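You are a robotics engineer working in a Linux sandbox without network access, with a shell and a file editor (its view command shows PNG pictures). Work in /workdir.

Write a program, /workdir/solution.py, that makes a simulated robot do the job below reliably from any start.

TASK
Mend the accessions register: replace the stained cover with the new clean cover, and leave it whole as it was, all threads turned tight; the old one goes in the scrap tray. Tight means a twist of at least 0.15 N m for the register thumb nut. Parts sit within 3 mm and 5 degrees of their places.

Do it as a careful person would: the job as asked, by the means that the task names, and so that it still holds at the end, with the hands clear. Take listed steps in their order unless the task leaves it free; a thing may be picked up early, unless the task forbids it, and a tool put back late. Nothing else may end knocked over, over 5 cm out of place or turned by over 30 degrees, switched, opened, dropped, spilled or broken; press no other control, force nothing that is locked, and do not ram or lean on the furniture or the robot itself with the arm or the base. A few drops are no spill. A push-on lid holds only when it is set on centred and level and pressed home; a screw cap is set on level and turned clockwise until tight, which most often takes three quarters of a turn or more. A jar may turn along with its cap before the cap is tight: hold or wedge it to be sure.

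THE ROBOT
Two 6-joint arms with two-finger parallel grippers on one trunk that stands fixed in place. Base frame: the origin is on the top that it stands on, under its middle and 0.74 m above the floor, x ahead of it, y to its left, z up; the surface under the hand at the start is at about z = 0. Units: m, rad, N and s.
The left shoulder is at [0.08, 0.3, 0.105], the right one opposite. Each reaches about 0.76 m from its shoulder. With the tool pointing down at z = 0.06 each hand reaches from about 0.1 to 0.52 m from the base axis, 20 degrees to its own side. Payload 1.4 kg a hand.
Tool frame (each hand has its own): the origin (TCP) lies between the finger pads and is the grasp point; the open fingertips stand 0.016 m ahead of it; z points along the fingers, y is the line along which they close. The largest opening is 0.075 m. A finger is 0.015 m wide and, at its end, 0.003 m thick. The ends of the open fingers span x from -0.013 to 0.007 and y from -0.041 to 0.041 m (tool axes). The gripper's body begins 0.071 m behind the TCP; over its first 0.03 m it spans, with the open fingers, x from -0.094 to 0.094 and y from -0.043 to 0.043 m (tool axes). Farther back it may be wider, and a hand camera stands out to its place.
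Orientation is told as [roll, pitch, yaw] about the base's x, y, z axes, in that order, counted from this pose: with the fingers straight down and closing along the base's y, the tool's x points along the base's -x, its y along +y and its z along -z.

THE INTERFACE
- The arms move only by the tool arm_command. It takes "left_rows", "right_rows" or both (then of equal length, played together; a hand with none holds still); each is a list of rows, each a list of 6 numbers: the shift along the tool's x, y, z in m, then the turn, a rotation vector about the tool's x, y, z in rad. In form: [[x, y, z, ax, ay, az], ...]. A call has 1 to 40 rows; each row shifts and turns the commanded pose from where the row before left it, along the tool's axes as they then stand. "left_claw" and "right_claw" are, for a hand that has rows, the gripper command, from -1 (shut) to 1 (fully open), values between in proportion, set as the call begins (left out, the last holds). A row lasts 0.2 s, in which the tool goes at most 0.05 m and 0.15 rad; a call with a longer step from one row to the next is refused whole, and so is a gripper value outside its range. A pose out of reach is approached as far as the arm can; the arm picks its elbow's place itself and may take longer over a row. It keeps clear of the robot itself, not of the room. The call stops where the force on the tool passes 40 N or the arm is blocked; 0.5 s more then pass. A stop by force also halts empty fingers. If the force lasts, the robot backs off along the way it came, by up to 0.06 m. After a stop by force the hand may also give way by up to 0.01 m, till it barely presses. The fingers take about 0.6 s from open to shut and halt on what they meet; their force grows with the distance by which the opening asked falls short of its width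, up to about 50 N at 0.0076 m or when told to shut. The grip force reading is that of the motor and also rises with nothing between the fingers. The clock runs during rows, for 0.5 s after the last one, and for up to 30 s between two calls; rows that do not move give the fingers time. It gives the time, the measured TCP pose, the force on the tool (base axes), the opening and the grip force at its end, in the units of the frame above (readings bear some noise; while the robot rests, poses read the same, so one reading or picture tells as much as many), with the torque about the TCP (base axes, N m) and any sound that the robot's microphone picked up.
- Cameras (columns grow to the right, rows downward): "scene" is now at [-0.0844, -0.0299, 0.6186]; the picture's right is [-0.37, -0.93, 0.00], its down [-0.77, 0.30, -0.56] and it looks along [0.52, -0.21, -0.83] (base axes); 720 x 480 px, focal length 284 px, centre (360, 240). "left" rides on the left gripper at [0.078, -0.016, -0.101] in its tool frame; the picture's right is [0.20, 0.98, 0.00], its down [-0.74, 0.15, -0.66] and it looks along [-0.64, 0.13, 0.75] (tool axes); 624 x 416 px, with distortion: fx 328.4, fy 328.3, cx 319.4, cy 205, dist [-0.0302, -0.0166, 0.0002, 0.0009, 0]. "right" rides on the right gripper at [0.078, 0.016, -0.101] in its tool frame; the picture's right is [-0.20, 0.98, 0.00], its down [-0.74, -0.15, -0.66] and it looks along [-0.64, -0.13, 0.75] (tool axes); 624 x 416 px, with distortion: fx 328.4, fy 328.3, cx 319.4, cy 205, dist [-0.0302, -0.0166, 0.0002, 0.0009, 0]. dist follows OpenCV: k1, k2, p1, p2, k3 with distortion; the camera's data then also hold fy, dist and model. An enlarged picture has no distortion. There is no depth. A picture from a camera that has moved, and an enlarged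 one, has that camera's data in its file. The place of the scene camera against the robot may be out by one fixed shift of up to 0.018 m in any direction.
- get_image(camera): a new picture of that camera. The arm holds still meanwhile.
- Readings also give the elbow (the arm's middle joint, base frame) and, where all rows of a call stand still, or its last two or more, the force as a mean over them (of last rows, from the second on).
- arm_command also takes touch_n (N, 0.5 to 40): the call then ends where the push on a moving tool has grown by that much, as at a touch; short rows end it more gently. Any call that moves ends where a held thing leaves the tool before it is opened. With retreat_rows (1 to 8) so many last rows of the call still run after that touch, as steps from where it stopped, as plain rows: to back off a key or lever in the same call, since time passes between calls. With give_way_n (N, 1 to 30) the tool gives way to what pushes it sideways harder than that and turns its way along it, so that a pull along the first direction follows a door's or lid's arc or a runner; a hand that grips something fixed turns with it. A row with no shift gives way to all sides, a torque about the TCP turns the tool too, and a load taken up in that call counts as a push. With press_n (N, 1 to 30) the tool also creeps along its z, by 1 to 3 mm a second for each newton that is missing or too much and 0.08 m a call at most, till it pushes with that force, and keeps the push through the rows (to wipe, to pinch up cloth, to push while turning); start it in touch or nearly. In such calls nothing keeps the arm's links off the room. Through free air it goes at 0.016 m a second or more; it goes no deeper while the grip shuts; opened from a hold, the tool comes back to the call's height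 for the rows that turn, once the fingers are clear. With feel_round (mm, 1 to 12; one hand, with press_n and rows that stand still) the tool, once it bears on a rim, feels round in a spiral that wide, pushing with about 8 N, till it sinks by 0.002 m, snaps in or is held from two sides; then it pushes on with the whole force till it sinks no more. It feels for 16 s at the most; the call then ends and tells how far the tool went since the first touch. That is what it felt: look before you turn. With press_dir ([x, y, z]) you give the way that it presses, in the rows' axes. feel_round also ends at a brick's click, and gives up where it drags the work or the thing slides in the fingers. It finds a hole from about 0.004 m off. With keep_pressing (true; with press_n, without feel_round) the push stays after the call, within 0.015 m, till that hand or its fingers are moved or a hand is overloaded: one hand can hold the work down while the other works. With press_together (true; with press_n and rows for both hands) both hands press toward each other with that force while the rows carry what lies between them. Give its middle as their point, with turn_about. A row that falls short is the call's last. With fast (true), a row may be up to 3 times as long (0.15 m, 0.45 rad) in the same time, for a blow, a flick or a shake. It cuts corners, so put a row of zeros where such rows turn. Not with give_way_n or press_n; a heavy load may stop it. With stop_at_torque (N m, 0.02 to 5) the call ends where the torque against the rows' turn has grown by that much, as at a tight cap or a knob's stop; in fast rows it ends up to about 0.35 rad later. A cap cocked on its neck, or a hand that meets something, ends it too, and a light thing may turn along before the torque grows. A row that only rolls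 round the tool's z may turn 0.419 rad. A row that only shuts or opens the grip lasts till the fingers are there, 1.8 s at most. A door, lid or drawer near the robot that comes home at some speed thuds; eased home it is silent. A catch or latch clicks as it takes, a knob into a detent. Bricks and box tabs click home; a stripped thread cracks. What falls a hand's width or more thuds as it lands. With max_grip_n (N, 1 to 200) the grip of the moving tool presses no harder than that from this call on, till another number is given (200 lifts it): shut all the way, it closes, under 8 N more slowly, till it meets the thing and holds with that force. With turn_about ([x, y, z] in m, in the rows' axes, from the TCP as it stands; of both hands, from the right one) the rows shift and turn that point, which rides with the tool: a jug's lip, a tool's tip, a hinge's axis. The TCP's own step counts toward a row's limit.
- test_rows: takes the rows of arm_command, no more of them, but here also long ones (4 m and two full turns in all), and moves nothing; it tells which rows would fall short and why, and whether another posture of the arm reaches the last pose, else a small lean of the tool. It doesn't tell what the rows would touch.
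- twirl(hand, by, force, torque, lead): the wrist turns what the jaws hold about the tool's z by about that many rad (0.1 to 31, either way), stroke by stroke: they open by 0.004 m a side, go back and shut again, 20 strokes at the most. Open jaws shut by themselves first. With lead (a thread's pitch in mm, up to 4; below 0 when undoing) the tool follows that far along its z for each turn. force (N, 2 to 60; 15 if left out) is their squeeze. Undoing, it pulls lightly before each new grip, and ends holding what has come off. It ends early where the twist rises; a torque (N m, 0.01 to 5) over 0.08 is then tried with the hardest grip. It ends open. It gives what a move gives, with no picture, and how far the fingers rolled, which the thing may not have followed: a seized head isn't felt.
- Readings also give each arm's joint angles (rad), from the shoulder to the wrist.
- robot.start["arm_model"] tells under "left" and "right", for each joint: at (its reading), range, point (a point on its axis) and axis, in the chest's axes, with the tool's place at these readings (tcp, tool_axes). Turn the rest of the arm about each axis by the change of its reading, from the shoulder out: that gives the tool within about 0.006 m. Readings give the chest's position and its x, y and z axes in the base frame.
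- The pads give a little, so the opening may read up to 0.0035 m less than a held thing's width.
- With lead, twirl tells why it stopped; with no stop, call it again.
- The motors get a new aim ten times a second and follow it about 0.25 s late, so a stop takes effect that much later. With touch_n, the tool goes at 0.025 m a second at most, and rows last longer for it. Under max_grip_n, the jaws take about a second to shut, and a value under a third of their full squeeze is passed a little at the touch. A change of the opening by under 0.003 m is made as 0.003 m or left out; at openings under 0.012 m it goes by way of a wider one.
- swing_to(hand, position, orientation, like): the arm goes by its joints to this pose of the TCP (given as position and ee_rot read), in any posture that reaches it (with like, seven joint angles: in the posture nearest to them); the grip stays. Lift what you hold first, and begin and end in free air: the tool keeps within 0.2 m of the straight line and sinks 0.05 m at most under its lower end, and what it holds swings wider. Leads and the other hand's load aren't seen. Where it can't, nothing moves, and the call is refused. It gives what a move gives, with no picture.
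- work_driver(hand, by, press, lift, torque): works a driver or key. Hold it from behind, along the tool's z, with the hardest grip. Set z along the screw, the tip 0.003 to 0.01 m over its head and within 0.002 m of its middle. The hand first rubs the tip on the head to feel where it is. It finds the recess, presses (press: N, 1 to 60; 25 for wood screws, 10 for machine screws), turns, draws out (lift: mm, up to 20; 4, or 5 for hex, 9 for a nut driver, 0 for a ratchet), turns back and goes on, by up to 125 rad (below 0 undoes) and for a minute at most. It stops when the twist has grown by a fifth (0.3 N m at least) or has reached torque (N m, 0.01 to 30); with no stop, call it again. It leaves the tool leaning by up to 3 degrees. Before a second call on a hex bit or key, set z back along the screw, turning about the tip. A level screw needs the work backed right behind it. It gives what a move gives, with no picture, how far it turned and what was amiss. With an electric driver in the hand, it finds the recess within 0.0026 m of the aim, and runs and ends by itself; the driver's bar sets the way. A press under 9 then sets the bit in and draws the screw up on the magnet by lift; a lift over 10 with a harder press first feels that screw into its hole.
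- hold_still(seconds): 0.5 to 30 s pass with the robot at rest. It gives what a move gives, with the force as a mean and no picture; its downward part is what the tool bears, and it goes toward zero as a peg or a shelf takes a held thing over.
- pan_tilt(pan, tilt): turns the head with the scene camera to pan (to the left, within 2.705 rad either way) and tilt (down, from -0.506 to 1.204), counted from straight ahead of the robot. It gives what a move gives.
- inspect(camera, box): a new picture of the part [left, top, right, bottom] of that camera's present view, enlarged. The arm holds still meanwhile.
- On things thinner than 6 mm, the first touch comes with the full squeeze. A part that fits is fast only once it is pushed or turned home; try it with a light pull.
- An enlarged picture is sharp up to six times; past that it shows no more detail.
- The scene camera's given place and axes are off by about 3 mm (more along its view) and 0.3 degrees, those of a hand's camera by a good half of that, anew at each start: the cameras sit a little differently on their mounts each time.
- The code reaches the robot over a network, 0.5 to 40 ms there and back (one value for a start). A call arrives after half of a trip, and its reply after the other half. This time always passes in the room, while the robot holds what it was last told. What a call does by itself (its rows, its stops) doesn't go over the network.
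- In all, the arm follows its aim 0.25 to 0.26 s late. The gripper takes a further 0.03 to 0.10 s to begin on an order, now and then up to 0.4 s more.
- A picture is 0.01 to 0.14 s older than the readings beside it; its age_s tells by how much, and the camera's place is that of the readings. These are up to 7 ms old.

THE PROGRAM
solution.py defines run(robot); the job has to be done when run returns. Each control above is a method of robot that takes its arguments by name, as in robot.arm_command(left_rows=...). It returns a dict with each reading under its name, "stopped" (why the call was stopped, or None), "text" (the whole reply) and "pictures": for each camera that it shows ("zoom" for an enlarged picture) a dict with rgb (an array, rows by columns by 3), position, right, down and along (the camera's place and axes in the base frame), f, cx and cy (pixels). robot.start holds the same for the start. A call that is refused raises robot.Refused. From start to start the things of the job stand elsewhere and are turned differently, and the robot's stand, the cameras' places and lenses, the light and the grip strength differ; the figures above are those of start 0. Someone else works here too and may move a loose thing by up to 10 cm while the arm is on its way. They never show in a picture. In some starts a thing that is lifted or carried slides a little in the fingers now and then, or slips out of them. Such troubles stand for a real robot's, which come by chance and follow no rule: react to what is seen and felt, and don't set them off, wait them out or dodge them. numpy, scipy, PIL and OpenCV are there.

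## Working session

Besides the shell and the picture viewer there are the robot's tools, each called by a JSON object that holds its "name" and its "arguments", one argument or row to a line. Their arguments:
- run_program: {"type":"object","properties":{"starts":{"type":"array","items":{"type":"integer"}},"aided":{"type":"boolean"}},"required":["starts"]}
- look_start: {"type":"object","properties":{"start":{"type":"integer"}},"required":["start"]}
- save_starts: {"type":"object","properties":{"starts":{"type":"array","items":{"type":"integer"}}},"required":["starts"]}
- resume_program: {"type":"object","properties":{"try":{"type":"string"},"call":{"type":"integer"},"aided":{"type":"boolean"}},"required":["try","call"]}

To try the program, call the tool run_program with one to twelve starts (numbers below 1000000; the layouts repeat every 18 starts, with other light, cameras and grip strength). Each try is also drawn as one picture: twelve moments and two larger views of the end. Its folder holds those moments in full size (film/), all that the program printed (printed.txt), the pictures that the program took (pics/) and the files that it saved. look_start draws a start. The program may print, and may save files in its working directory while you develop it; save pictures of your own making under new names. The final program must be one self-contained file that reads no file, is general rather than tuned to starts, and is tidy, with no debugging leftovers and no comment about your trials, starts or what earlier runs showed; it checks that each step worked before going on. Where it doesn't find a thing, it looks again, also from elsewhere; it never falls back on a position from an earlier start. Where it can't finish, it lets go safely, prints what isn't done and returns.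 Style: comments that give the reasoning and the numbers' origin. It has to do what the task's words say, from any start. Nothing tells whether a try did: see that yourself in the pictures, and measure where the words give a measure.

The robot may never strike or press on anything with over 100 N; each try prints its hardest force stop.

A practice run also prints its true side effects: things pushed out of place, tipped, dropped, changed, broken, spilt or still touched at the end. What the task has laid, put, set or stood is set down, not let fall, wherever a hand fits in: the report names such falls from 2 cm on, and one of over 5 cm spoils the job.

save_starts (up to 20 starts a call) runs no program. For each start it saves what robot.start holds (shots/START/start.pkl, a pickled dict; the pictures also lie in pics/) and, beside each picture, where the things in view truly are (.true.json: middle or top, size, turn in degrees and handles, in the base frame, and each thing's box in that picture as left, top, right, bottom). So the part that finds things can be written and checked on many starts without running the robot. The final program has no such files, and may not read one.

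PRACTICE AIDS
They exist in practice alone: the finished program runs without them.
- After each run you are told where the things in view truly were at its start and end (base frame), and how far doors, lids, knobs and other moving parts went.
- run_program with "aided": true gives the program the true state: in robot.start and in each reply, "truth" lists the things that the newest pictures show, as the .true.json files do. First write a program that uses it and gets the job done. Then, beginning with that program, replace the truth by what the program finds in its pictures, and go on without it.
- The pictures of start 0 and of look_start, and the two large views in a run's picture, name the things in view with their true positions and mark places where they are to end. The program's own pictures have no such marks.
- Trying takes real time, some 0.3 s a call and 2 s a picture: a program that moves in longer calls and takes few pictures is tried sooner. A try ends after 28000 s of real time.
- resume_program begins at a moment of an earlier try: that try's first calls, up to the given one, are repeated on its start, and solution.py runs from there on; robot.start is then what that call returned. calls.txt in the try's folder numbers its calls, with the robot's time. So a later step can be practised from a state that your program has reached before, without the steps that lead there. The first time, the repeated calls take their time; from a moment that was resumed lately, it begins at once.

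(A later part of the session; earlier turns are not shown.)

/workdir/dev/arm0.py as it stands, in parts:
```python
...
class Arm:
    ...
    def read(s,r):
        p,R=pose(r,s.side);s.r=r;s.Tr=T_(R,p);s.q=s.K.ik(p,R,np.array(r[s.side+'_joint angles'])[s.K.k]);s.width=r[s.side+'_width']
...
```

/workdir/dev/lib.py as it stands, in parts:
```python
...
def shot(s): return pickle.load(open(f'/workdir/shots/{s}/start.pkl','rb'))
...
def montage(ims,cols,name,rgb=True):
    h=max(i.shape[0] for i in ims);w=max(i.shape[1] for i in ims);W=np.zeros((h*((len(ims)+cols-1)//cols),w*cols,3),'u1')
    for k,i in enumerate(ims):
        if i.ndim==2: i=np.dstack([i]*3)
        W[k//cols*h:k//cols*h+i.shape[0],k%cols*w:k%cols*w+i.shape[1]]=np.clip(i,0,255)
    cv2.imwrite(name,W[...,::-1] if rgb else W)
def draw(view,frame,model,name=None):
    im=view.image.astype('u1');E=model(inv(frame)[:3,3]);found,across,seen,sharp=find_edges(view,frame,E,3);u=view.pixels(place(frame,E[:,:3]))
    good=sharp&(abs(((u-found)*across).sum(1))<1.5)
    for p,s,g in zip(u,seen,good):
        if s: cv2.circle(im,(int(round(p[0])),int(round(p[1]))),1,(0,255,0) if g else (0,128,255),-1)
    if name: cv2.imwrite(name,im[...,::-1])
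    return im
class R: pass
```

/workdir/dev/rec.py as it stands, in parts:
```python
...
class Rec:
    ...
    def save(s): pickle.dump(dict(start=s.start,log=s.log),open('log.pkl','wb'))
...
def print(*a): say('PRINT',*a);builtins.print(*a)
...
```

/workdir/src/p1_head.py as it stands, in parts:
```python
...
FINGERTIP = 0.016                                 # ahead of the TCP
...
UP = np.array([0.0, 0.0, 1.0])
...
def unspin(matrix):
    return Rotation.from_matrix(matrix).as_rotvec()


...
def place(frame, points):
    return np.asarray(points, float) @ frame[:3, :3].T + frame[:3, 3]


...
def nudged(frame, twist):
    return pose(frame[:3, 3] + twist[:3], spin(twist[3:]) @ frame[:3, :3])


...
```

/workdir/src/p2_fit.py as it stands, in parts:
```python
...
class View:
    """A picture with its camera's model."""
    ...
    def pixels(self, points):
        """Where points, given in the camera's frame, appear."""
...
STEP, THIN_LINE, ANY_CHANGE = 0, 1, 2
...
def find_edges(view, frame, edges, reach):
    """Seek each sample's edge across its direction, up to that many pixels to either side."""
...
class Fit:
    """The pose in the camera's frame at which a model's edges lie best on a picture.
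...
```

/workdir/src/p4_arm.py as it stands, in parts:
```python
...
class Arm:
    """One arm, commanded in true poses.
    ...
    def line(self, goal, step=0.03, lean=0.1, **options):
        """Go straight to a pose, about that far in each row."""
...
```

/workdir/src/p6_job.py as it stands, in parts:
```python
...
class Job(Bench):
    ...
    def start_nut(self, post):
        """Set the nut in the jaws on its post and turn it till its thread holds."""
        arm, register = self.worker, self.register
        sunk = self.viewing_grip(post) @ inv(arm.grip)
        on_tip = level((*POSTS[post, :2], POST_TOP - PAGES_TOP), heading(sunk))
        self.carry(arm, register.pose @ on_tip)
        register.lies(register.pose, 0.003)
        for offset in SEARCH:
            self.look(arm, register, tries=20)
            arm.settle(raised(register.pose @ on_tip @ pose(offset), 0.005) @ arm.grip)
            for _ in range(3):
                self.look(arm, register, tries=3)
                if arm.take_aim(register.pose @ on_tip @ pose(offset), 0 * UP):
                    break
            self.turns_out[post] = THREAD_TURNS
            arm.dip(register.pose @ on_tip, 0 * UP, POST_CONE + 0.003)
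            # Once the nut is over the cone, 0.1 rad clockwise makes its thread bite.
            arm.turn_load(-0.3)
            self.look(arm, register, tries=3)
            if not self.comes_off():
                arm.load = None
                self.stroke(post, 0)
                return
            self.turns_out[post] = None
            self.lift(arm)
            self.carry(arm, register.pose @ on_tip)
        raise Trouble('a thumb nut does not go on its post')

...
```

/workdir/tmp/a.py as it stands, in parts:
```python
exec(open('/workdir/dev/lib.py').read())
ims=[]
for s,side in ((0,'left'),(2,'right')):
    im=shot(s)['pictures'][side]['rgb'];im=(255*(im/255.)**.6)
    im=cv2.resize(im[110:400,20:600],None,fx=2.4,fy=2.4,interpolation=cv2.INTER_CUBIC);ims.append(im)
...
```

View /workdir/tmp/m.png

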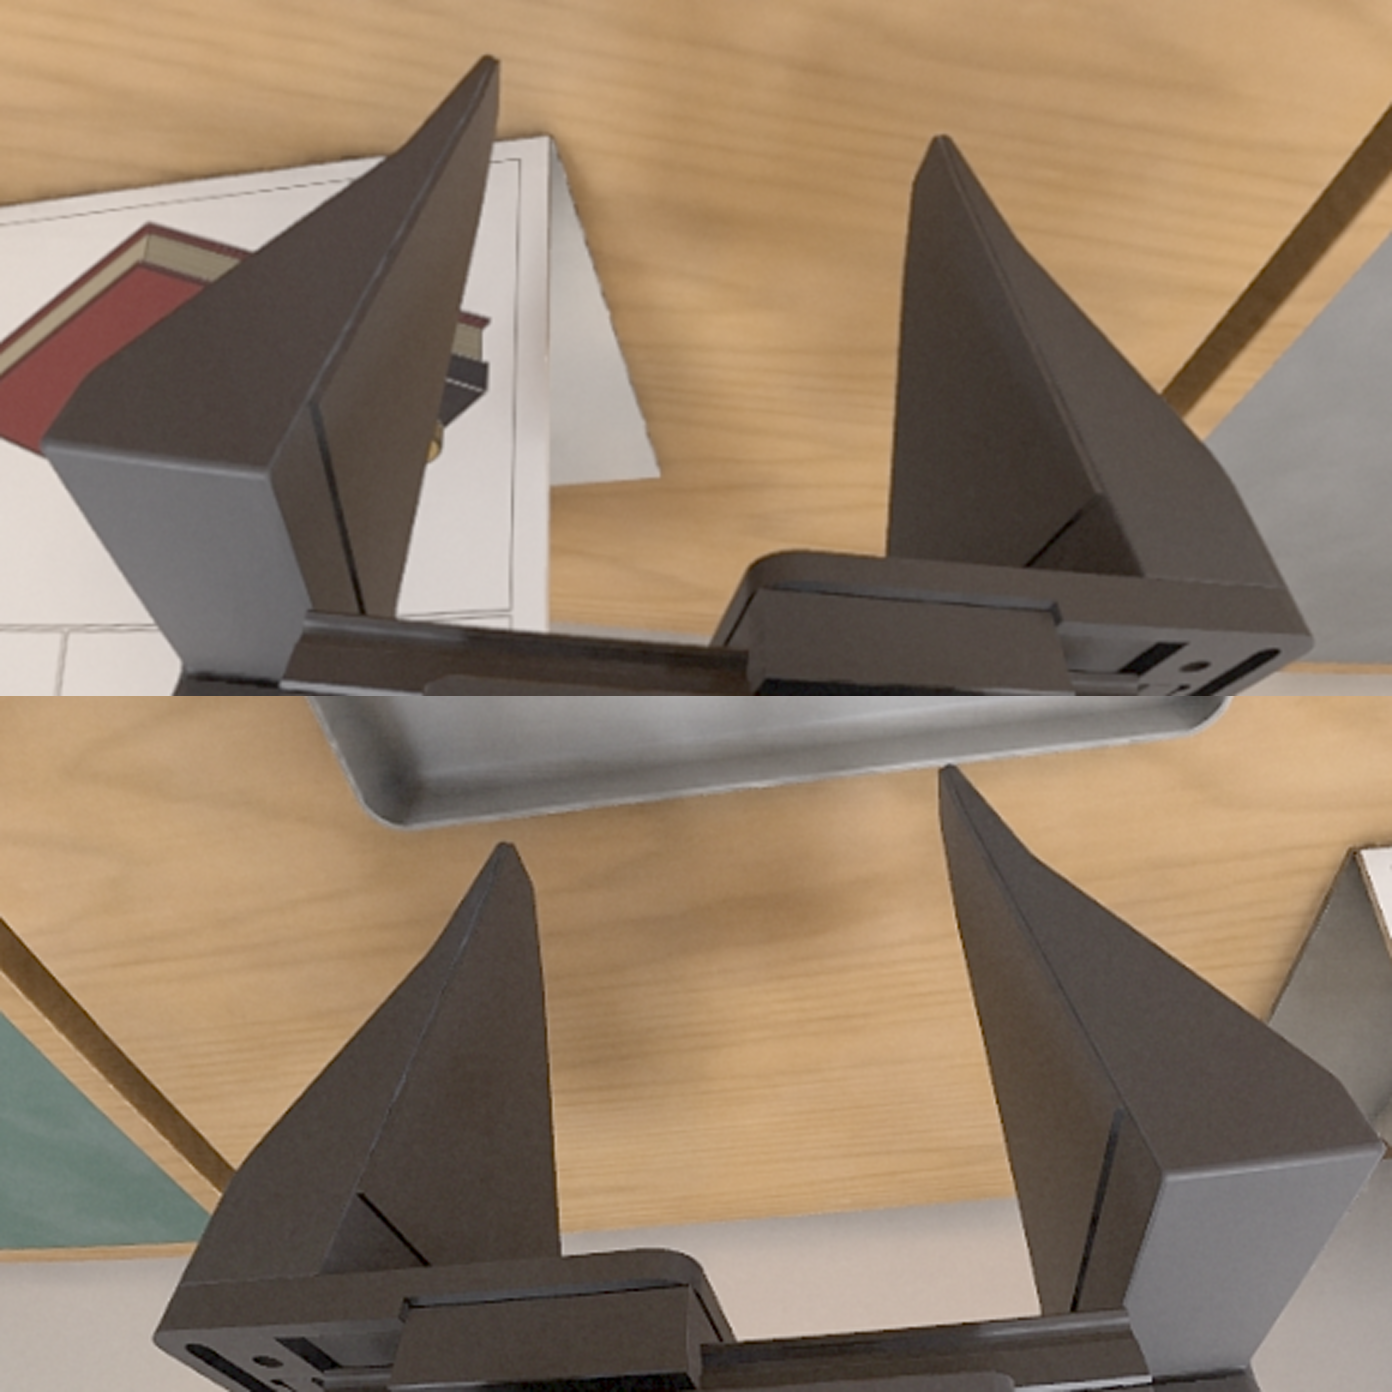

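```bash
cd /workdir && cat > dev/fing.py <<'E'
exec(open('/workdir/dev/lib.py').read())
from scipy.optimize import least_squares
data=[]
for s in list(range(36))+[45,46]:
    st=shot(s);rb=R();rb.start=st
    for side in ('left','right'):
        v=View(st['pictures'][side]);a=Arm(rb,side);data.append((s,side,v,inv(v.pose)@a.read_pose,a.width))
L=np.array([(397,600),(497,125),(498,62),(483,57),(398,152),(85,378)])/2.4+(20,110)
Rr=np.array([(888,550),(913,185),(935,135),(950,137),(1022,250),(1222,462)])/2.4+(20,110)
def pts(C,side,w): return (C+(0,w/2,0))*(1,side,1)
_,_,v,T,w=data[0]
C=np.zeros((6,3))
for i in range(6):
    def f(p): 
        r=np.r_[v.pixels(place(T,pts(p,-1,w)))-L[i],v.pixels(place(T,pts(p,1,w)))-Rr[i]]
        if i==0: r[2:]=0
        return np.r_[r,1e4*p[1]*(i<3)]
    C[i]=least_squares(f,np.zeros(3),x_scale=1e-3).x
print(C*1e3)
DARK=(0.33,0.33,0.33,STEP)
def model(C,w,idx=False):
    E=[];I=[]
    for side in (-1,1):
        P=pts(C,side,w)
        for k,o in ((0,(-1,0,0)),(1,(0,-side,0.3)),(3,(0,side,0)),(4,(0,side,0))):
            e=line(P[k],P[k+1],o,DARK,0.002);E.append(e);I+=[(side,k,t) for t in np.linspace(0,1,len(e)+2)[1:-1]]
    return (np.vstack(E),np.array(I)) if idx else np.vstack(E)
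D=np.diag(np.repeat([0.002,0.004],3)**2)
for it in range(4):
    obs=[];tw=[]
    for s,side,v,T,w in data:
        E,I=model(C,w,True);fit=Fit(v,lambda e:E,T,D,tries=6)
        found,across,seen,sharp=find_edges(v,fit.pose,E,3);miss=((v.pixels(place(fit.pose,E[:,:3]))-found)*across).sum(1);g=sharp&(abs(miss)<2)
        obs.append((v,T,w,I[g],found[g],across[g]));tw.append(fit.twist)
    n=len(data);C0=C.copy()
    def res(x):
        C=x[:18].reshape(6,3)*1e-3;out=[]
        for (v,T,w,I,found,across),t in zip(obs,x[18:].reshape(n,6)):
            k=I[:,1].astype(int);p=C[k]*(1-I[:,2:])+C[k+1]*I[:,2:];p=(p+(0,w/2,0))*np.c_[np.ones(len(p)),I[:,0],np.ones(len(p))]
            F=nudged(np.eye(4),t*1e-3)@T
            out+=[((v.pixels(place(F,p))-found)*across).sum(1)/.5,t/[1.5,1.5,2,3,3,3]]
        return np.concatenate(out+[(C-C0).ravel()*1e3*.5,C[:3,1]*1e4])
    from scipy.sparse import lil_matrix
    m=len(res(np.zeros(18+6*n)+1));S=lil_matrix((m,18+6*n));S[:,:18]=1;r=0
    for i,o in enumerate(obs): S[r:r+len(o[3])+6,18+6*i:24+6*i]=1;r+=len(o[3])+6
    sol=least_squares(res,np.r_[C.ravel()*1e3,np.zeros(6*n)],jac_sparsity=S,max_nfev=15,diff_step=None)
    C=sol.x[:18].reshape(6,3)*1e-3;t=sol.x[18:].reshape(n,6)
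    print(it,np.sqrt(np.mean(sol.fun**2))*.5,t.mean(0),t.std(0),np.mean([len(o[3]) for o in obs]));print(C*1e3)
np.save('tmp/C.npy',C)
ims=[]
for s,side,v,T,w in data:
    E=model(C,w);fit=Fit(v,lambda e:E,T,D,tries=6);tip=place(inv(T)@fit.pose,FINGERTIP*UP)-FINGERTIP*UP
    print(s,side[0],fit.matched,len(E),(tip*1e3).round(1),np.sqrt(np.diag(fit.doubt)[:3])*1e3)
    if s in (24,0): ims.append(draw(v,fit.pose,lambda e:E))
montage(ims,2,'tmp/m.png')
E
time python dev/fing.py
```

```text
[[-42.995   0.    -51.194]
 [ -1.376  -0.023  12.506]
 [ 10.139  -0.014  13.006]
 [ 12.246   1.422  10.029]
 [ 11.812   6.57  -16.519]
 [ -1.302  33.583 -44.993]]
0 0.4076437406419079 [-0.017  0.102  0.133 -0.287  0.479 -0.148] [1.092 1.184 2.223 3.791 2.181 2.435] 91.84210526315789
[[-53.871   1.344 -46.826]
 [ -2.971  -1.298  11.141]
 [ 11.46   -0.308  14.184]
 [  8.603   1.401  13.526]
 [  9.525   6.063 -16.121]
 [  3.495  29.973 -54.698]]
1 0.39098716599057887 [ 0.018 -0.002  0.05  -0.047  0.454  0.153] [1.023 1.242 2.06  2.405 2.162 2.044] 136.51315789473685
[[-50.185   1.296 -40.476]
 [ -3.487  -1.409  11.715]
 [ 13.264  -0.041  14.835]
 [  8.079   1.498  13.216]
 [  9.136   5.918 -15.438]
 [  5.804  28.723 -59.599]]
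2 0.33770916903702614 [ 0.016  0.017  0.108 -0.105  0.475  0.156] [1.055 1.239 2.061 1.887 1.563 1.956] 140.52631578947367
[[-45.779   0.991 -35.699]
 [ -3.566  -1.281  12.205]
 [  9.534   0.143  14.94 ]
 [  8.115   1.602  12.956]
 [  8.759   6.029 -14.342]
 [  8.242  26.191 -61.105]]
3 0.32861088433971547 [ 0.005  0.079  0.071 -0.161  0.568  0.143] [1.083 1.223 2.056 1.802 1.587 1.993] 136.47368421052633
[[-42.225   0.821 -31.193]
 [ -3.78   -1.078  13.085]
 [  7.123   0.089  15.006]
 [  7.896   1.858  12.828]
 [  8.394   6.206 -13.578]
 [  8.246  29.952 -69.979]]
0 l 129 154 [ 3.8  0.  -1.3] [0.108 0.151 0.264]
0 r 136 154 [-4.  -0.9  0.4] [0.109 0.151 0.271]
1 l 133 154 [0.2 0.7 0.4] [0.11  0.155 0.272]
1 r 136 154 [-1.8 -0.6 -0.1] [0.108 0.148 0.264]
2 l 134 154 [ 1.5  0.4 -1.3] [0.11  0.152 0.27 ]
2 r 137 154 [-0.9  0.5  0.1] [0.108 0.15  0.264]
3 l 129 154 [-0.2 -0.2 -2.6] [0.108 0.154 0.282]
3 r 135 154 [ 0.9 -0.9 -0.3] [0.11  0.15  0.263]
4 l 117 154 [-1.3  1.8 -1.3] [0.111 0.17  0.334]
4 r 135 154 [-2.5 -2.4  4.2] [0.111 0.16  0.29 ]
5 l 135 154 [ 0.7  1.2 -1.4] [0.112 0.153 0.272]
5 r 135 154 [-2.4  0.5  2. ] [0.11  0.157 0.282]
6 l 132 154 [ 0.9 -0.6 -2.2] [0.109 0.151 0.269]
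6 r 135 154 [-2.  -0.2 -1.3] [0.108 0.15  0.264]
7 l 131 154 [0.4 0.1 1. ] [0.109 0.157 0.283]
7 r 134 154 [-0.9 -3.2  1.5] [0.11  0.153 0.273]
8 l 131 154 [ 0.2  2.1 -1.8] [0.109 0.152 0.269]
8 r 136 154 [ 0.2 -1.2 -1. ] [0.109 0.15  0.262]
9 l 128 154 [ 3.4 -0.3 -0. ] [0.112 0.156 0.272]
9 r 135 154 [-0.2 -1.8 -0.6] [0.108 0.15  0.268]
10 l 137 154 [-0.1  0.7  1.8] [0.108 0.152 0.27 ]
10 r 133 154 [ 0.1 -0.4 -0.8] [0.11  0.149 0.259]
11 l 126 154 [-2.5  1.2 -0.5] [0.108 0.159 0.293]
11 r 133 154 [-1.3 -2.2  2.1] [0.109 0.154 0.273]
12 l 120 154 [ 1.7  1.4 -1.6] [0.113 0.163 0.31 ]
12 r 135 154 [-2.2 -1.  -0. ] [0.109 0.149 0.265]
13 l 133 154 [ 1.3 -0.1 -0.2] [0.113 0.16  0.282]
13 r 134 154 [-3.6 -0.3  0.5] [0.109 0.155 0.284]
14 l 110 154 [ 1.7  0.9 -0.8] [0.114 0.169 0.331]
14 r 136 154 [-0.3  1.6 -1.8] [0.108 0.149 0.262]
15 l 135 154 [ 2.5  1.1 -2.8] [0.109 0.146 0.254]
15 r 135 154 [-1.9  0.1  2.2] [0.109 0.155 0.276]
16 l 126 154 [0.5 1.6 2.7] [0.112 0.169 0.313]
16 r 137 154 [-1.4 -1.8  0.1] [0.107 0.149 0.265]
17 l 119 154 [ 3.5 -0.5 -1.1] [0.125 0.157 0.283]
17 r 134 154 [ 0.5  1.1 -1.3] [0.108 0.149 0.259]
18 l 126 154 [-3.3  1.1  2.9] [0.109 0.166 0.317]
18 r 138 154 [ 0.1 -0.7  3.9] [0.111 0.157 0.277]
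19 l 121 154 [ 0.3 -1.4  0.7] [0.11  0.164 0.295]
19 r 136 154 [ 0.5  0.8 -0.5] [0.108 0.147 0.255]
20 l 132 154 [ 2.1  0.9 -1.5] [0.109 0.151 0.269]
20 r 136 154 [-2.8 -1.2  0.5] [0.109 0.151 0.271]
21 l 123 154 [ 3.4 -0.9 -1.6] [0.11  0.16  0.291]
21 r 136 154 [-2.6 -1.   0.7] [0.107 0.15  0.268]
22 l 115 154 [ 0.3  1.3 -0.8] [0.114 0.173 0.335]
22 r 135 154 [-1.6 -0.7 -0.2] [0.109 0.15  0.267]
23 l 136 154 [-1.3  1.6  2. ] [0.11  0.155 0.278]
23 r 135 154 [-0.8 -0.2  0.7] [0.11  0.15  0.268]
24 l 131 154 [0.2 2.8 3.7] [0.111 0.163 0.305]
24 r 136 154 [-1.1 -0.   0.9] [0.109 0.151 0.268]
25 l 132 154 [ 2.1  0.5 -1.8] [0.109 0.151 0.268]
25 r 136 154 [-2.3  1.1  2.3] [0.11  0.155 0.279]
26 l 133 154 [ 2.7 -0.8 -0.9] [0.11  0.151 0.259]
26 r 133 154 [-0.6 -1.  -1.3] [0.107 0.153 0.265]
27 l 125 154 [ 1.4  0.3 -1. ] [0.111 0.161 0.291]
27 r 136 154 [-0.3  0.6  0. ] [0.11  0.153 0.269]
28 l 137 154 [ 0.3 -0.3  4. ] [0.111 0.156 0.278]
28 r 136 154 [0.8 0.4 2.1] [0.111 0.153 0.266]
29 l 127 154 [-0.7 -1.9 -0.4] [0.107 0.158 0.283]
29 r 136 154 [ 2.2  0.7 -0.2] [0.109 0.148 0.256]
30 l 130 154 [ 2.6  0.8 -0.9] [0.11  0.153 0.273]
30 r 137 154 [-0.2 -0.5 -0. ] [0.108 0.149 0.261]
31 l 135 154 [ 2.1 -1.3 -0.2] [0.114 0.16  0.28 ]
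31 r 133 154 [-0.  -1.9  0.2] [0.11  0.153 0.275]
32 l 106 154 [ 1.7 -0.  -1.2] [0.113 0.17  0.328]
32 r 135 154 [-2.1 -2.4  0.4] [0.107 0.151 0.269]
33 l 136 154 [-0.9 -0.3  1.1] [0.108 0.153 0.27 ]
33 r 135 154 [ 0.  -0.8  1.9] [0.11  0.153 0.268]
34 l 133 154 [-0.2  0.4  0.9] [0.11  0.156 0.281]
34 r 136 154 [-0.3  0.9 -3.4] [0.107 0.144 0.252]
35 l 121 154 [ 1.2  2.1 -0.1] [0.124 0.164 0.303]
35 r 134 154 [-1.7 -1.1  1.4] [0.109 0.152 0.273]
45 l 128 154 [ 1.7 -0.1 -0.7] [0.109 0.153 0.272]
45 r 135 154 [ 0.2 -2.4 -0.8] [0.108 0.149 0.264]
46 l 137 154 [-1.2 -0.6  0.4] [0.109 0.151 0.267]
46 r 136 154 [-0.4 -0.7  0.3] [0.11  0.15  0.266]
real	0m35.300s
user	0m39.267s
sys	0m0.404s
```

```bash
cd /workdir && cat > tmp/a.py <<'E'
exec(open('/workdir/dev/fing.py').read().split('for it in range')[0])
C=np.load('tmp/C.npy')
for hand in ('left','right'):
    M=[];F=[];res=[];ws=[]
    for s,side,v,T,w in data:
        if side!=hand: continue
        E,I=model(C,w,True);fit=Fit(v,lambda e:E,T,D,tries=6);ws.append(w)
        M.append(np.r_[inv(T)[:3,3]*1e3,np.degrees(unspin(inv(T)[:3,:3]))]);F.append(np.r_[inv(fit.pose)[:3,3]*1e3,np.degrees(unspin(inv(fit.pose)[:3,:3]))])
        found,across,seen,sharp=find_edges(v,fit.pose,E,3);miss=((v.pixels(place(fit.pose,E[:,:3]))-found)*across).sum(1);res.append(np.where(sharp,miss,np.nan))
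    print(hand,'given',np.mean(M,0),np.std(M,0),'\n  fit',np.mean(F,0),np.std(F,0),np.mean(ws),np.std(ws))
    r=np.nanmedian(res,0)
    for sd in (-1,1):
        for k in (0,1,3,4): print(sd,k,r[(I[:,0]==sd)&(I[:,1]==k)].round(1))
E
python tmp/a.py 2>&1 | tail -24
```

```text
 [ 10.139  -0.014  13.006]
 [ 12.246   1.422  10.029]
 [ 11.812   6.57  -16.519]
 [ -1.302  33.583 -44.993]]
left given [  78.894  -15.293 -100.496  -34.381  -27.983   74.691] [0.196 0.174 0.177 0.062 0.051 0.062] 
  fit [  77.998  -15.645 -100.306  -34.343  -27.988   74.68 ] [1.644 1.033 1.569 0.097 0.056 0.076] 0.07499736842105265 6.68338163115824e-05
-1 0 [ 0.3  0.2  0.2  0.1  0.1  0.1  0.  -0.  -0.  -0.  -0.1 -0.1 -0.1 -0.2 -0.2 -0.2 -0.3 -0.3 -0.3 -0.4 -0.4 -0.3 -0.2 -0.   0.1  0.3  0.5  0.7  0.9]
-1 1 [ 0.4  0.  -0.3 -0.6 -0.8]
-1 3 [-0.  -0.  -0.  -0.  -0.  -0.1 -0.1 -0.1 -0.1 -0.1 -0.1 -0.1 -0.1]
-1 4 [-0.   0.   0.   0.   0.   0.1  0.   0.   0.1  0.   0.   0.  -0.  -0.   0.  -0.   0.  -0.1 -0.   0.   0.  -0.   1.5 -1.1 -1.6  1.3  2.   0.  -1.3  1.3]
1 0 [ 0.2  0.2  0.2  0.1  0.1  0.1  0.1  0.   0.  -0.  -0.  -0.  -0.1 -0.1 -0.1 -0.1 -0.2 -0.2 -0.2 -0.3 -0.2 -0.1 -0.   0.1  0.3  0.4  0.7  0.8  1. ]
1 1 [ 0.4  0.1  0.  -0.  -0.1]
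1 3 [-0.  -0.  -0.  -0.   0.   0.   0.1  0.1  0.1  0.1  0.1  0.1  0.1]
1 4 [ 0.1  0.1  0.1  0.   0.   0.   0.   0.   0.  -0.  -0.  -0.1 -0.1 -0.1 -0.1 -0.1 -0.1 -0.2  0.2  1.   2.5  nan  nan  nan  1.2  nan  nan  nan  nan  nan]
right given [ 77.456  15.305 -99.908 -29.524 -36.244  96.817] [0.156 0.174 0.18  0.074 0.055 0.062] 
  fit [  78.446   15.943 -100.275  -29.533  -36.259   96.825] [1.327 1.096 1.411 0.057 0.067 0.074] 0.07499736842105265 6.68338163115824e-05
-1 0 [ 0.2  0.2  0.2  0.1  0.1  0.1  0.   0.   0.  -0.  -0.1 -0.1 -0.1 -0.2 -0.2 -0.2 -0.3 -0.3 -0.3 -0.4 -0.3 -0.2 -0.1  0.1  0.2  0.3  0.5  0.7  0.9]
-1 1 [ 0.3  0.1  0.  -0.1 -0.2]
-1 3 [-0.1 -0.1 -0.1 -0.1 -0.  -0.   0.   0.   0.   0.   0.1  0.1  0.1]
-1 4 [ 0.   0.1  0.   0.   0.   0.   0.   0.  -0.  -0.  -0.  -0.  -0.  -0.1 -0.1 -0.1 -0.1 -0.1  0.1  0.9  2.4  nan  nan  nan  nan -0.   nan  nan  nan  nan]
1 0 [ 0.3  0.3  0.2  0.2  0.1  0.1  0.1  0.   0.  -0.  -0.  -0.1 -0.1 -0.2 -0.2 -0.2 -0.3 -0.3 -0.4 -0.4 -0.4 -0.3 -0.1  0.   0.2  0.3  0.6  0.8  0.9]
1 1 [ 0.4  0.1 -0.2 -0.6 -0.9]
1 3 [ 0.   0.   0.  -0.  -0.  -0.  -0.  -0.1 -0.1 -0.1 -0.1 -0.1 -0.1]
1 4 [-0.   0.   0.   0.   0.   0.   0.   0.   0.   0.   0.   0.   0.   0.   0.  -0.  -0.  -0.   0.   0.  -0.   0.   1.6  0.8  0.7 -0.1 -1.2  2.9 -0.4  nan]
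```

View /workdir/tmp/m.png

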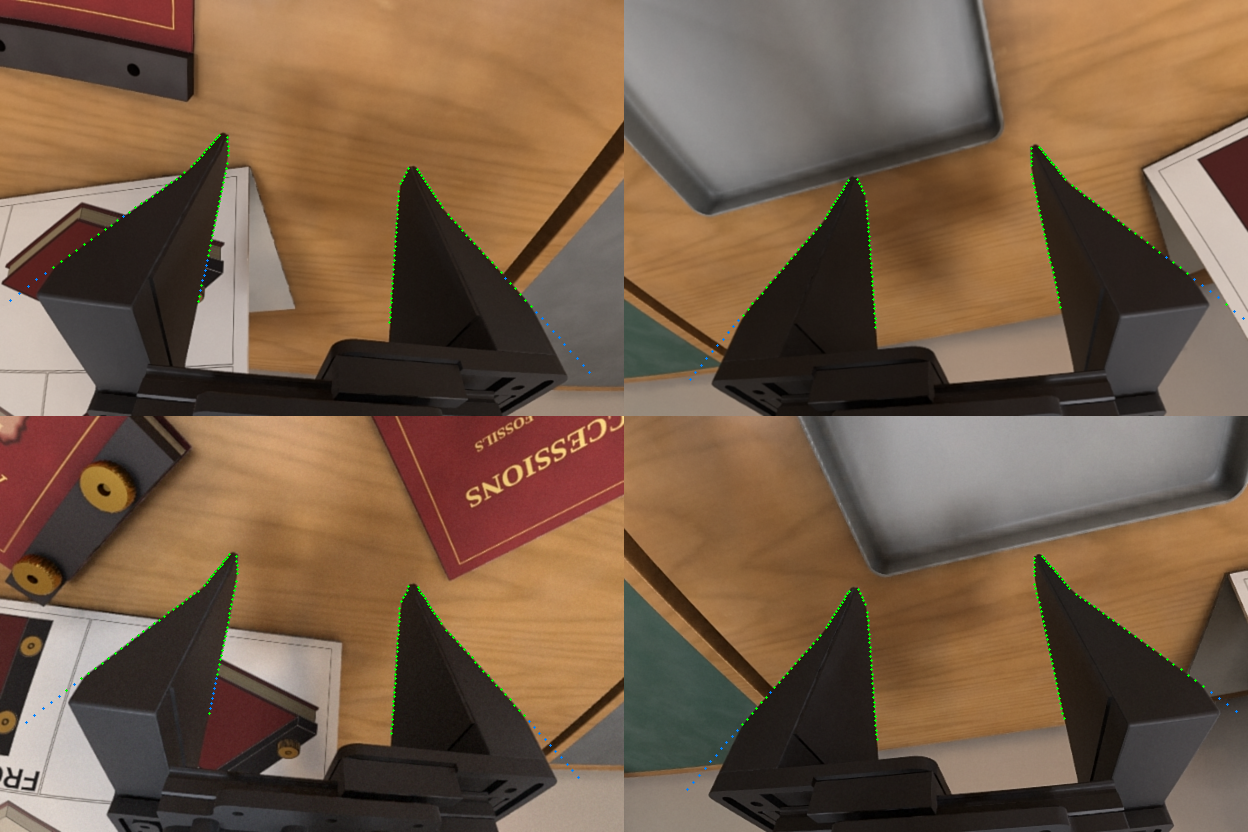

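```bash
cd /workdir && python - <<'E'
s=open('dev/fing.py').read()
s=s.replace("print(C*1e3)\nDARK","C=np.array([[-44,0,-33],[-11,0,4],[7,0,15],[7.9,1.86,12.8],[8.4,6.2,-13.6],[8.3,21.5,-50]])*1e-3\nDARK")
s=s.replace("(1,(0,-side,0.3)),","").replace("C[:3,1]*1e4]","C[:3,1]*1e6,(C[[0,1,3,4,5],2]-[-.033,.004,.013,-.0136,-.05])*1e6]")
s=s.replace("    print(s,side[0],fit","    0 and print(s,side[0],fit").replace("    if s in (24,0)","    MM.append((fit.matched,*(tip*1e3)))\n    if s in (24,0)").replace("ims=[]","ims=[];MM=[]")+"\nMM=np.array(MM);print(len(E),MM.min(0),MM.mean(0),MM.max(0),MM[48])"
open('dev/fing.py','w').write(s)
E
python dev/fing.py | tail -9; cut -c1-170 runs/032_start24/trace.txt | tail -42
python - <<'E'
import re,glob,numpy as np
for r in ['029_start26','032_start45','032_start35','031_start10']:
    m=[]
    for l in open(f'/workdir/runs/{r}/trace.txt'):
        g=re.search(r'mv l \d+ F  tcp .*? miss \[(.*?)\]',l)
        if g: m.append([float(x) for x in g.group(1).split()])
    m=np.array(m)
    if len(m): print(r,len(m),np.percentile(np.linalg.norm(m,axis=1),[50,90,100]),m[:,2].min(),m[:,2].max())
E
```

```text
 [ 10.943  18.821 -50.   ]]
3 0.2552056714151993 [-0.038  0.372 -0.582 -1.588  0.818 -0.218] [1.003 1.123 2.086 2.195 2.991 8.057] 103.69736842105263
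[[-40.321   0.001 -33.   ]
 [-16.033  -0.001   4.   ]
 [  7.      0.     15.   ]
 [  7.159   2.547  13.   ]
 [  8.786   5.975 -13.6  ]
 [ 10.945  18.819 -50.   ]]
108 [78.    -3.818 -3.313 -3.986] [103.5     0.056  -0.119  -0.766] [108.      3.892   2.956   3.169] [100.      0.436   2.956   2.553]
[150 345] NOTE left hand out of reach, approa row 2 (row 2: joint 6 at its end (1 is at the shoulder); short by 0.007 m and 0.052 rad)
[151 346]   mv l 3   tcp [502.8  45.4  52.4] miss [  5.2 -23.8  -2.4] [ 11  20 -33 -69 -80 129] w 54.700 F [-8.1 -4.3 -1.7] Mz 2.250
[152 347] PRINT Trouble: the jaws missed a thumb nut
[152 347] > start_afresh
[153 348] NOTE left hand out of reach, approa row 3 (row 3: joint 4, 6 at its end (1 is at the shoulder); short by 0.01 m and 0.0 rad)
[154 349]   mv l 3   tcp [503.7  41.4  53.4] miss [  0.9  -3.9 -32.9] [  3  15 101 -90  -5 -23] w 54.700 F [-7.8 -2.9 -3.9] Mz 1.910
[154 349] > release
[155 352] STOP stopped in row 6 (left hand): the held thing left the tool; the commanded pose is now the measured one
[157 355]   mv r 5   tcp [323.2  17.7  82.4] miss [-1.1 -2.2 -3.9] [-1  3 10 -1  1 -1] w 0.000 F [-0.5  0.2 -3.2] Mz 0.020
[157 355] > survey 
[157 355] PRINT Trouble: the left hand cannot reach
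[157 355] > start_afresh
[158 357] PRINT Trouble: the left hand cannot reach
[158 357] > start_afresh
[158 357] PRINT Trouble: the left hand cannot reach
[158 357] Traceback (most recent call last):
  File "solution.py", line 1937, in run
    try: go()
    def go(): whole()
  File "solution.py", line 1959, in whole
    return stages([step(n) for n in 'find_things draw_near_new_cover take_nuts_off scrap_old_cover fit_new_cover put_nuts_on tighten_in_turn check_all
  File "solution.py", line 1932, in stages
  File "solution.py", line 1957, in f
    if not j.attempt(getattr(j,name)): j.free_hands();raise Exception('gave up '+name)
  File "solution.py", line 1823, in free_hands
    self.rise(arm)
  File "solution.py", line 1122, in rise
    arm.line(raised(arm.tool, missing), step=0.015, lean=0.5)
  File "solution.py", line 756, in line
    raise Trouble(f'the {self.side} hand cannot reach')
<run_path>.Trouble: the left hand cannot reach
[158 357] PRINT en_in_turn check_all
  File "solution.py", line 1932, in stages
  File "solution.py", line 1957, in f
    if not j.attempt(getattr(j,name)): j.free_hands();raise Exception('gave up '+name)
  File "solution.py", line 1823, in free_hands
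    self.rise(arm)
  File "solution.py", line 1122, in rise
    arm.line(raised(arm.tool, missing), step=0.015, lean=0.5)
  File "solution.py", line 756, in line
    raise Trouble(f'the {self.side} hand cannot reach')
<run_path>.Trouble: the left hand cannot reach
029_start26 38 [1.78039401 2.80871642 3.88329757] -0.8 2.3
032_start45 37 [1.98997487 4.05092758 5.20960651] -1.1 4.3
032_start35 40 [1.90656354 2.52511229 3.98246155] -3.9 1.7
```

```bash
cd /workdir && python - <<'E'
s=open('dev/fing.py').read()
s=s.replace("[[-44,0,-33],[-11,0,4],[7,0,15],[7.9,1.86,12.8],[8.4,6.2,-13.6],[8.3,21.5,-50]]","[[-42,0,-33],[-14,0,2],[-4,0,14],[7,0,15],[7.9,1.86,12.8],[8.4,6.2,-13.6],[8.3,21.5,-50]]")
a=s.index("        for k,o in");b=s.index("    return (np.vstack(E)")
s=s[:a]+"""        for k in (0,1,2,4,5):
            e=line(P[k],P[k+1],side*np.cross(P[k+1]-P[k],np.array([.078,0,-.1])-P[k])*SG,DARK,0.002);E.append(e);I+=[(side,k,t) for t in np.linspace(0,1,len(e)+2)[1:-1]]
"""+s[b:]
s=s.replace("DARK=","SG=float(sys.argv[1]);DARK=").replace("18","21").replace("21.5","21.5").replace("reshape(6,3)","reshape(7,3)").replace("24+6*i","27+6*i").replace("(913,215)","(913,185)")
s=s.replace("C[:3,1]*1e6,(C[[0,1,3,4,5],2]-[-.033,.004,.013,-.0136,-.05])*1e6]","C[:4,1]*2e3,(C[[0,1,4,6],2]-[-.033,.002,.013,-.05])*1e5,x[21:].reshape(n,6).mean(0)*30]")
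s=s.replace("    sol=least","    S[-6:]=1\n    sol=least").replace("max_nfev=15","max_nfev=12,tr_solver='exact'").replace("jac_sparsity=S,","").replace("range(4)","range(3)")
s=s.replace("[0.002,0.004]","[0.002,0.003]")
open('dev/fing.py','w').write(s)
E
grep -n "line(P" dev/fing.py; python - <<'E'
import numpy as np
a=np.array([-.042,.0375,-.033]);b=np.array([-.014,.0375,.002]);print(np.cross(b-a,np.array([.078,0,-.1])-a))
E
```

```text
26:            e=line(P[k],P[k+1],side*np.cross(P[k+1]-P[k],np.array([.078,0,-.1])-P[k])*SG,DARK,0.002);E.append(e);I+=[(side,k,t) for t in np.linspace(0,1,len(e)+2)[1:-1]]
[ 0.0013125  0.006076  -0.00105  ]
```

```bash
cd /workdir && time python dev/fing.py -1 | tail -12
```

```text
 [  7.162   2.329  13.   ]
 [  7.363   6.742 -12.503]
 [  7.442  22.377 -50.   ]]
2 0.18563390682395098 [ 0.073  0.009 -0.002 -0.001  0.035  0.046] [1.193 1.234 2.078 1.9   1.416 1.947] 131.6578947368421
[[-46.687   1.659 -33.   ]
 [-15.81   -0.293   1.999]
 [ -3.613  -0.288  15.371]
 [ 10.306  -0.068  14.605]
 [  6.9     2.542  13.   ]
 [  7.148   6.866 -12.228]
 [  7.156  22.682 -50.   ]]
140 [108.     -3.822  -3.393  -3.57 ] [132.776   0.146  -0.1    -0.03 ] [138.      4.063   3.061   4.206] [129.      0.428   3.061   3.623]
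real	1m23.893s
user	1m28.464s
sys	0m2.173s
```

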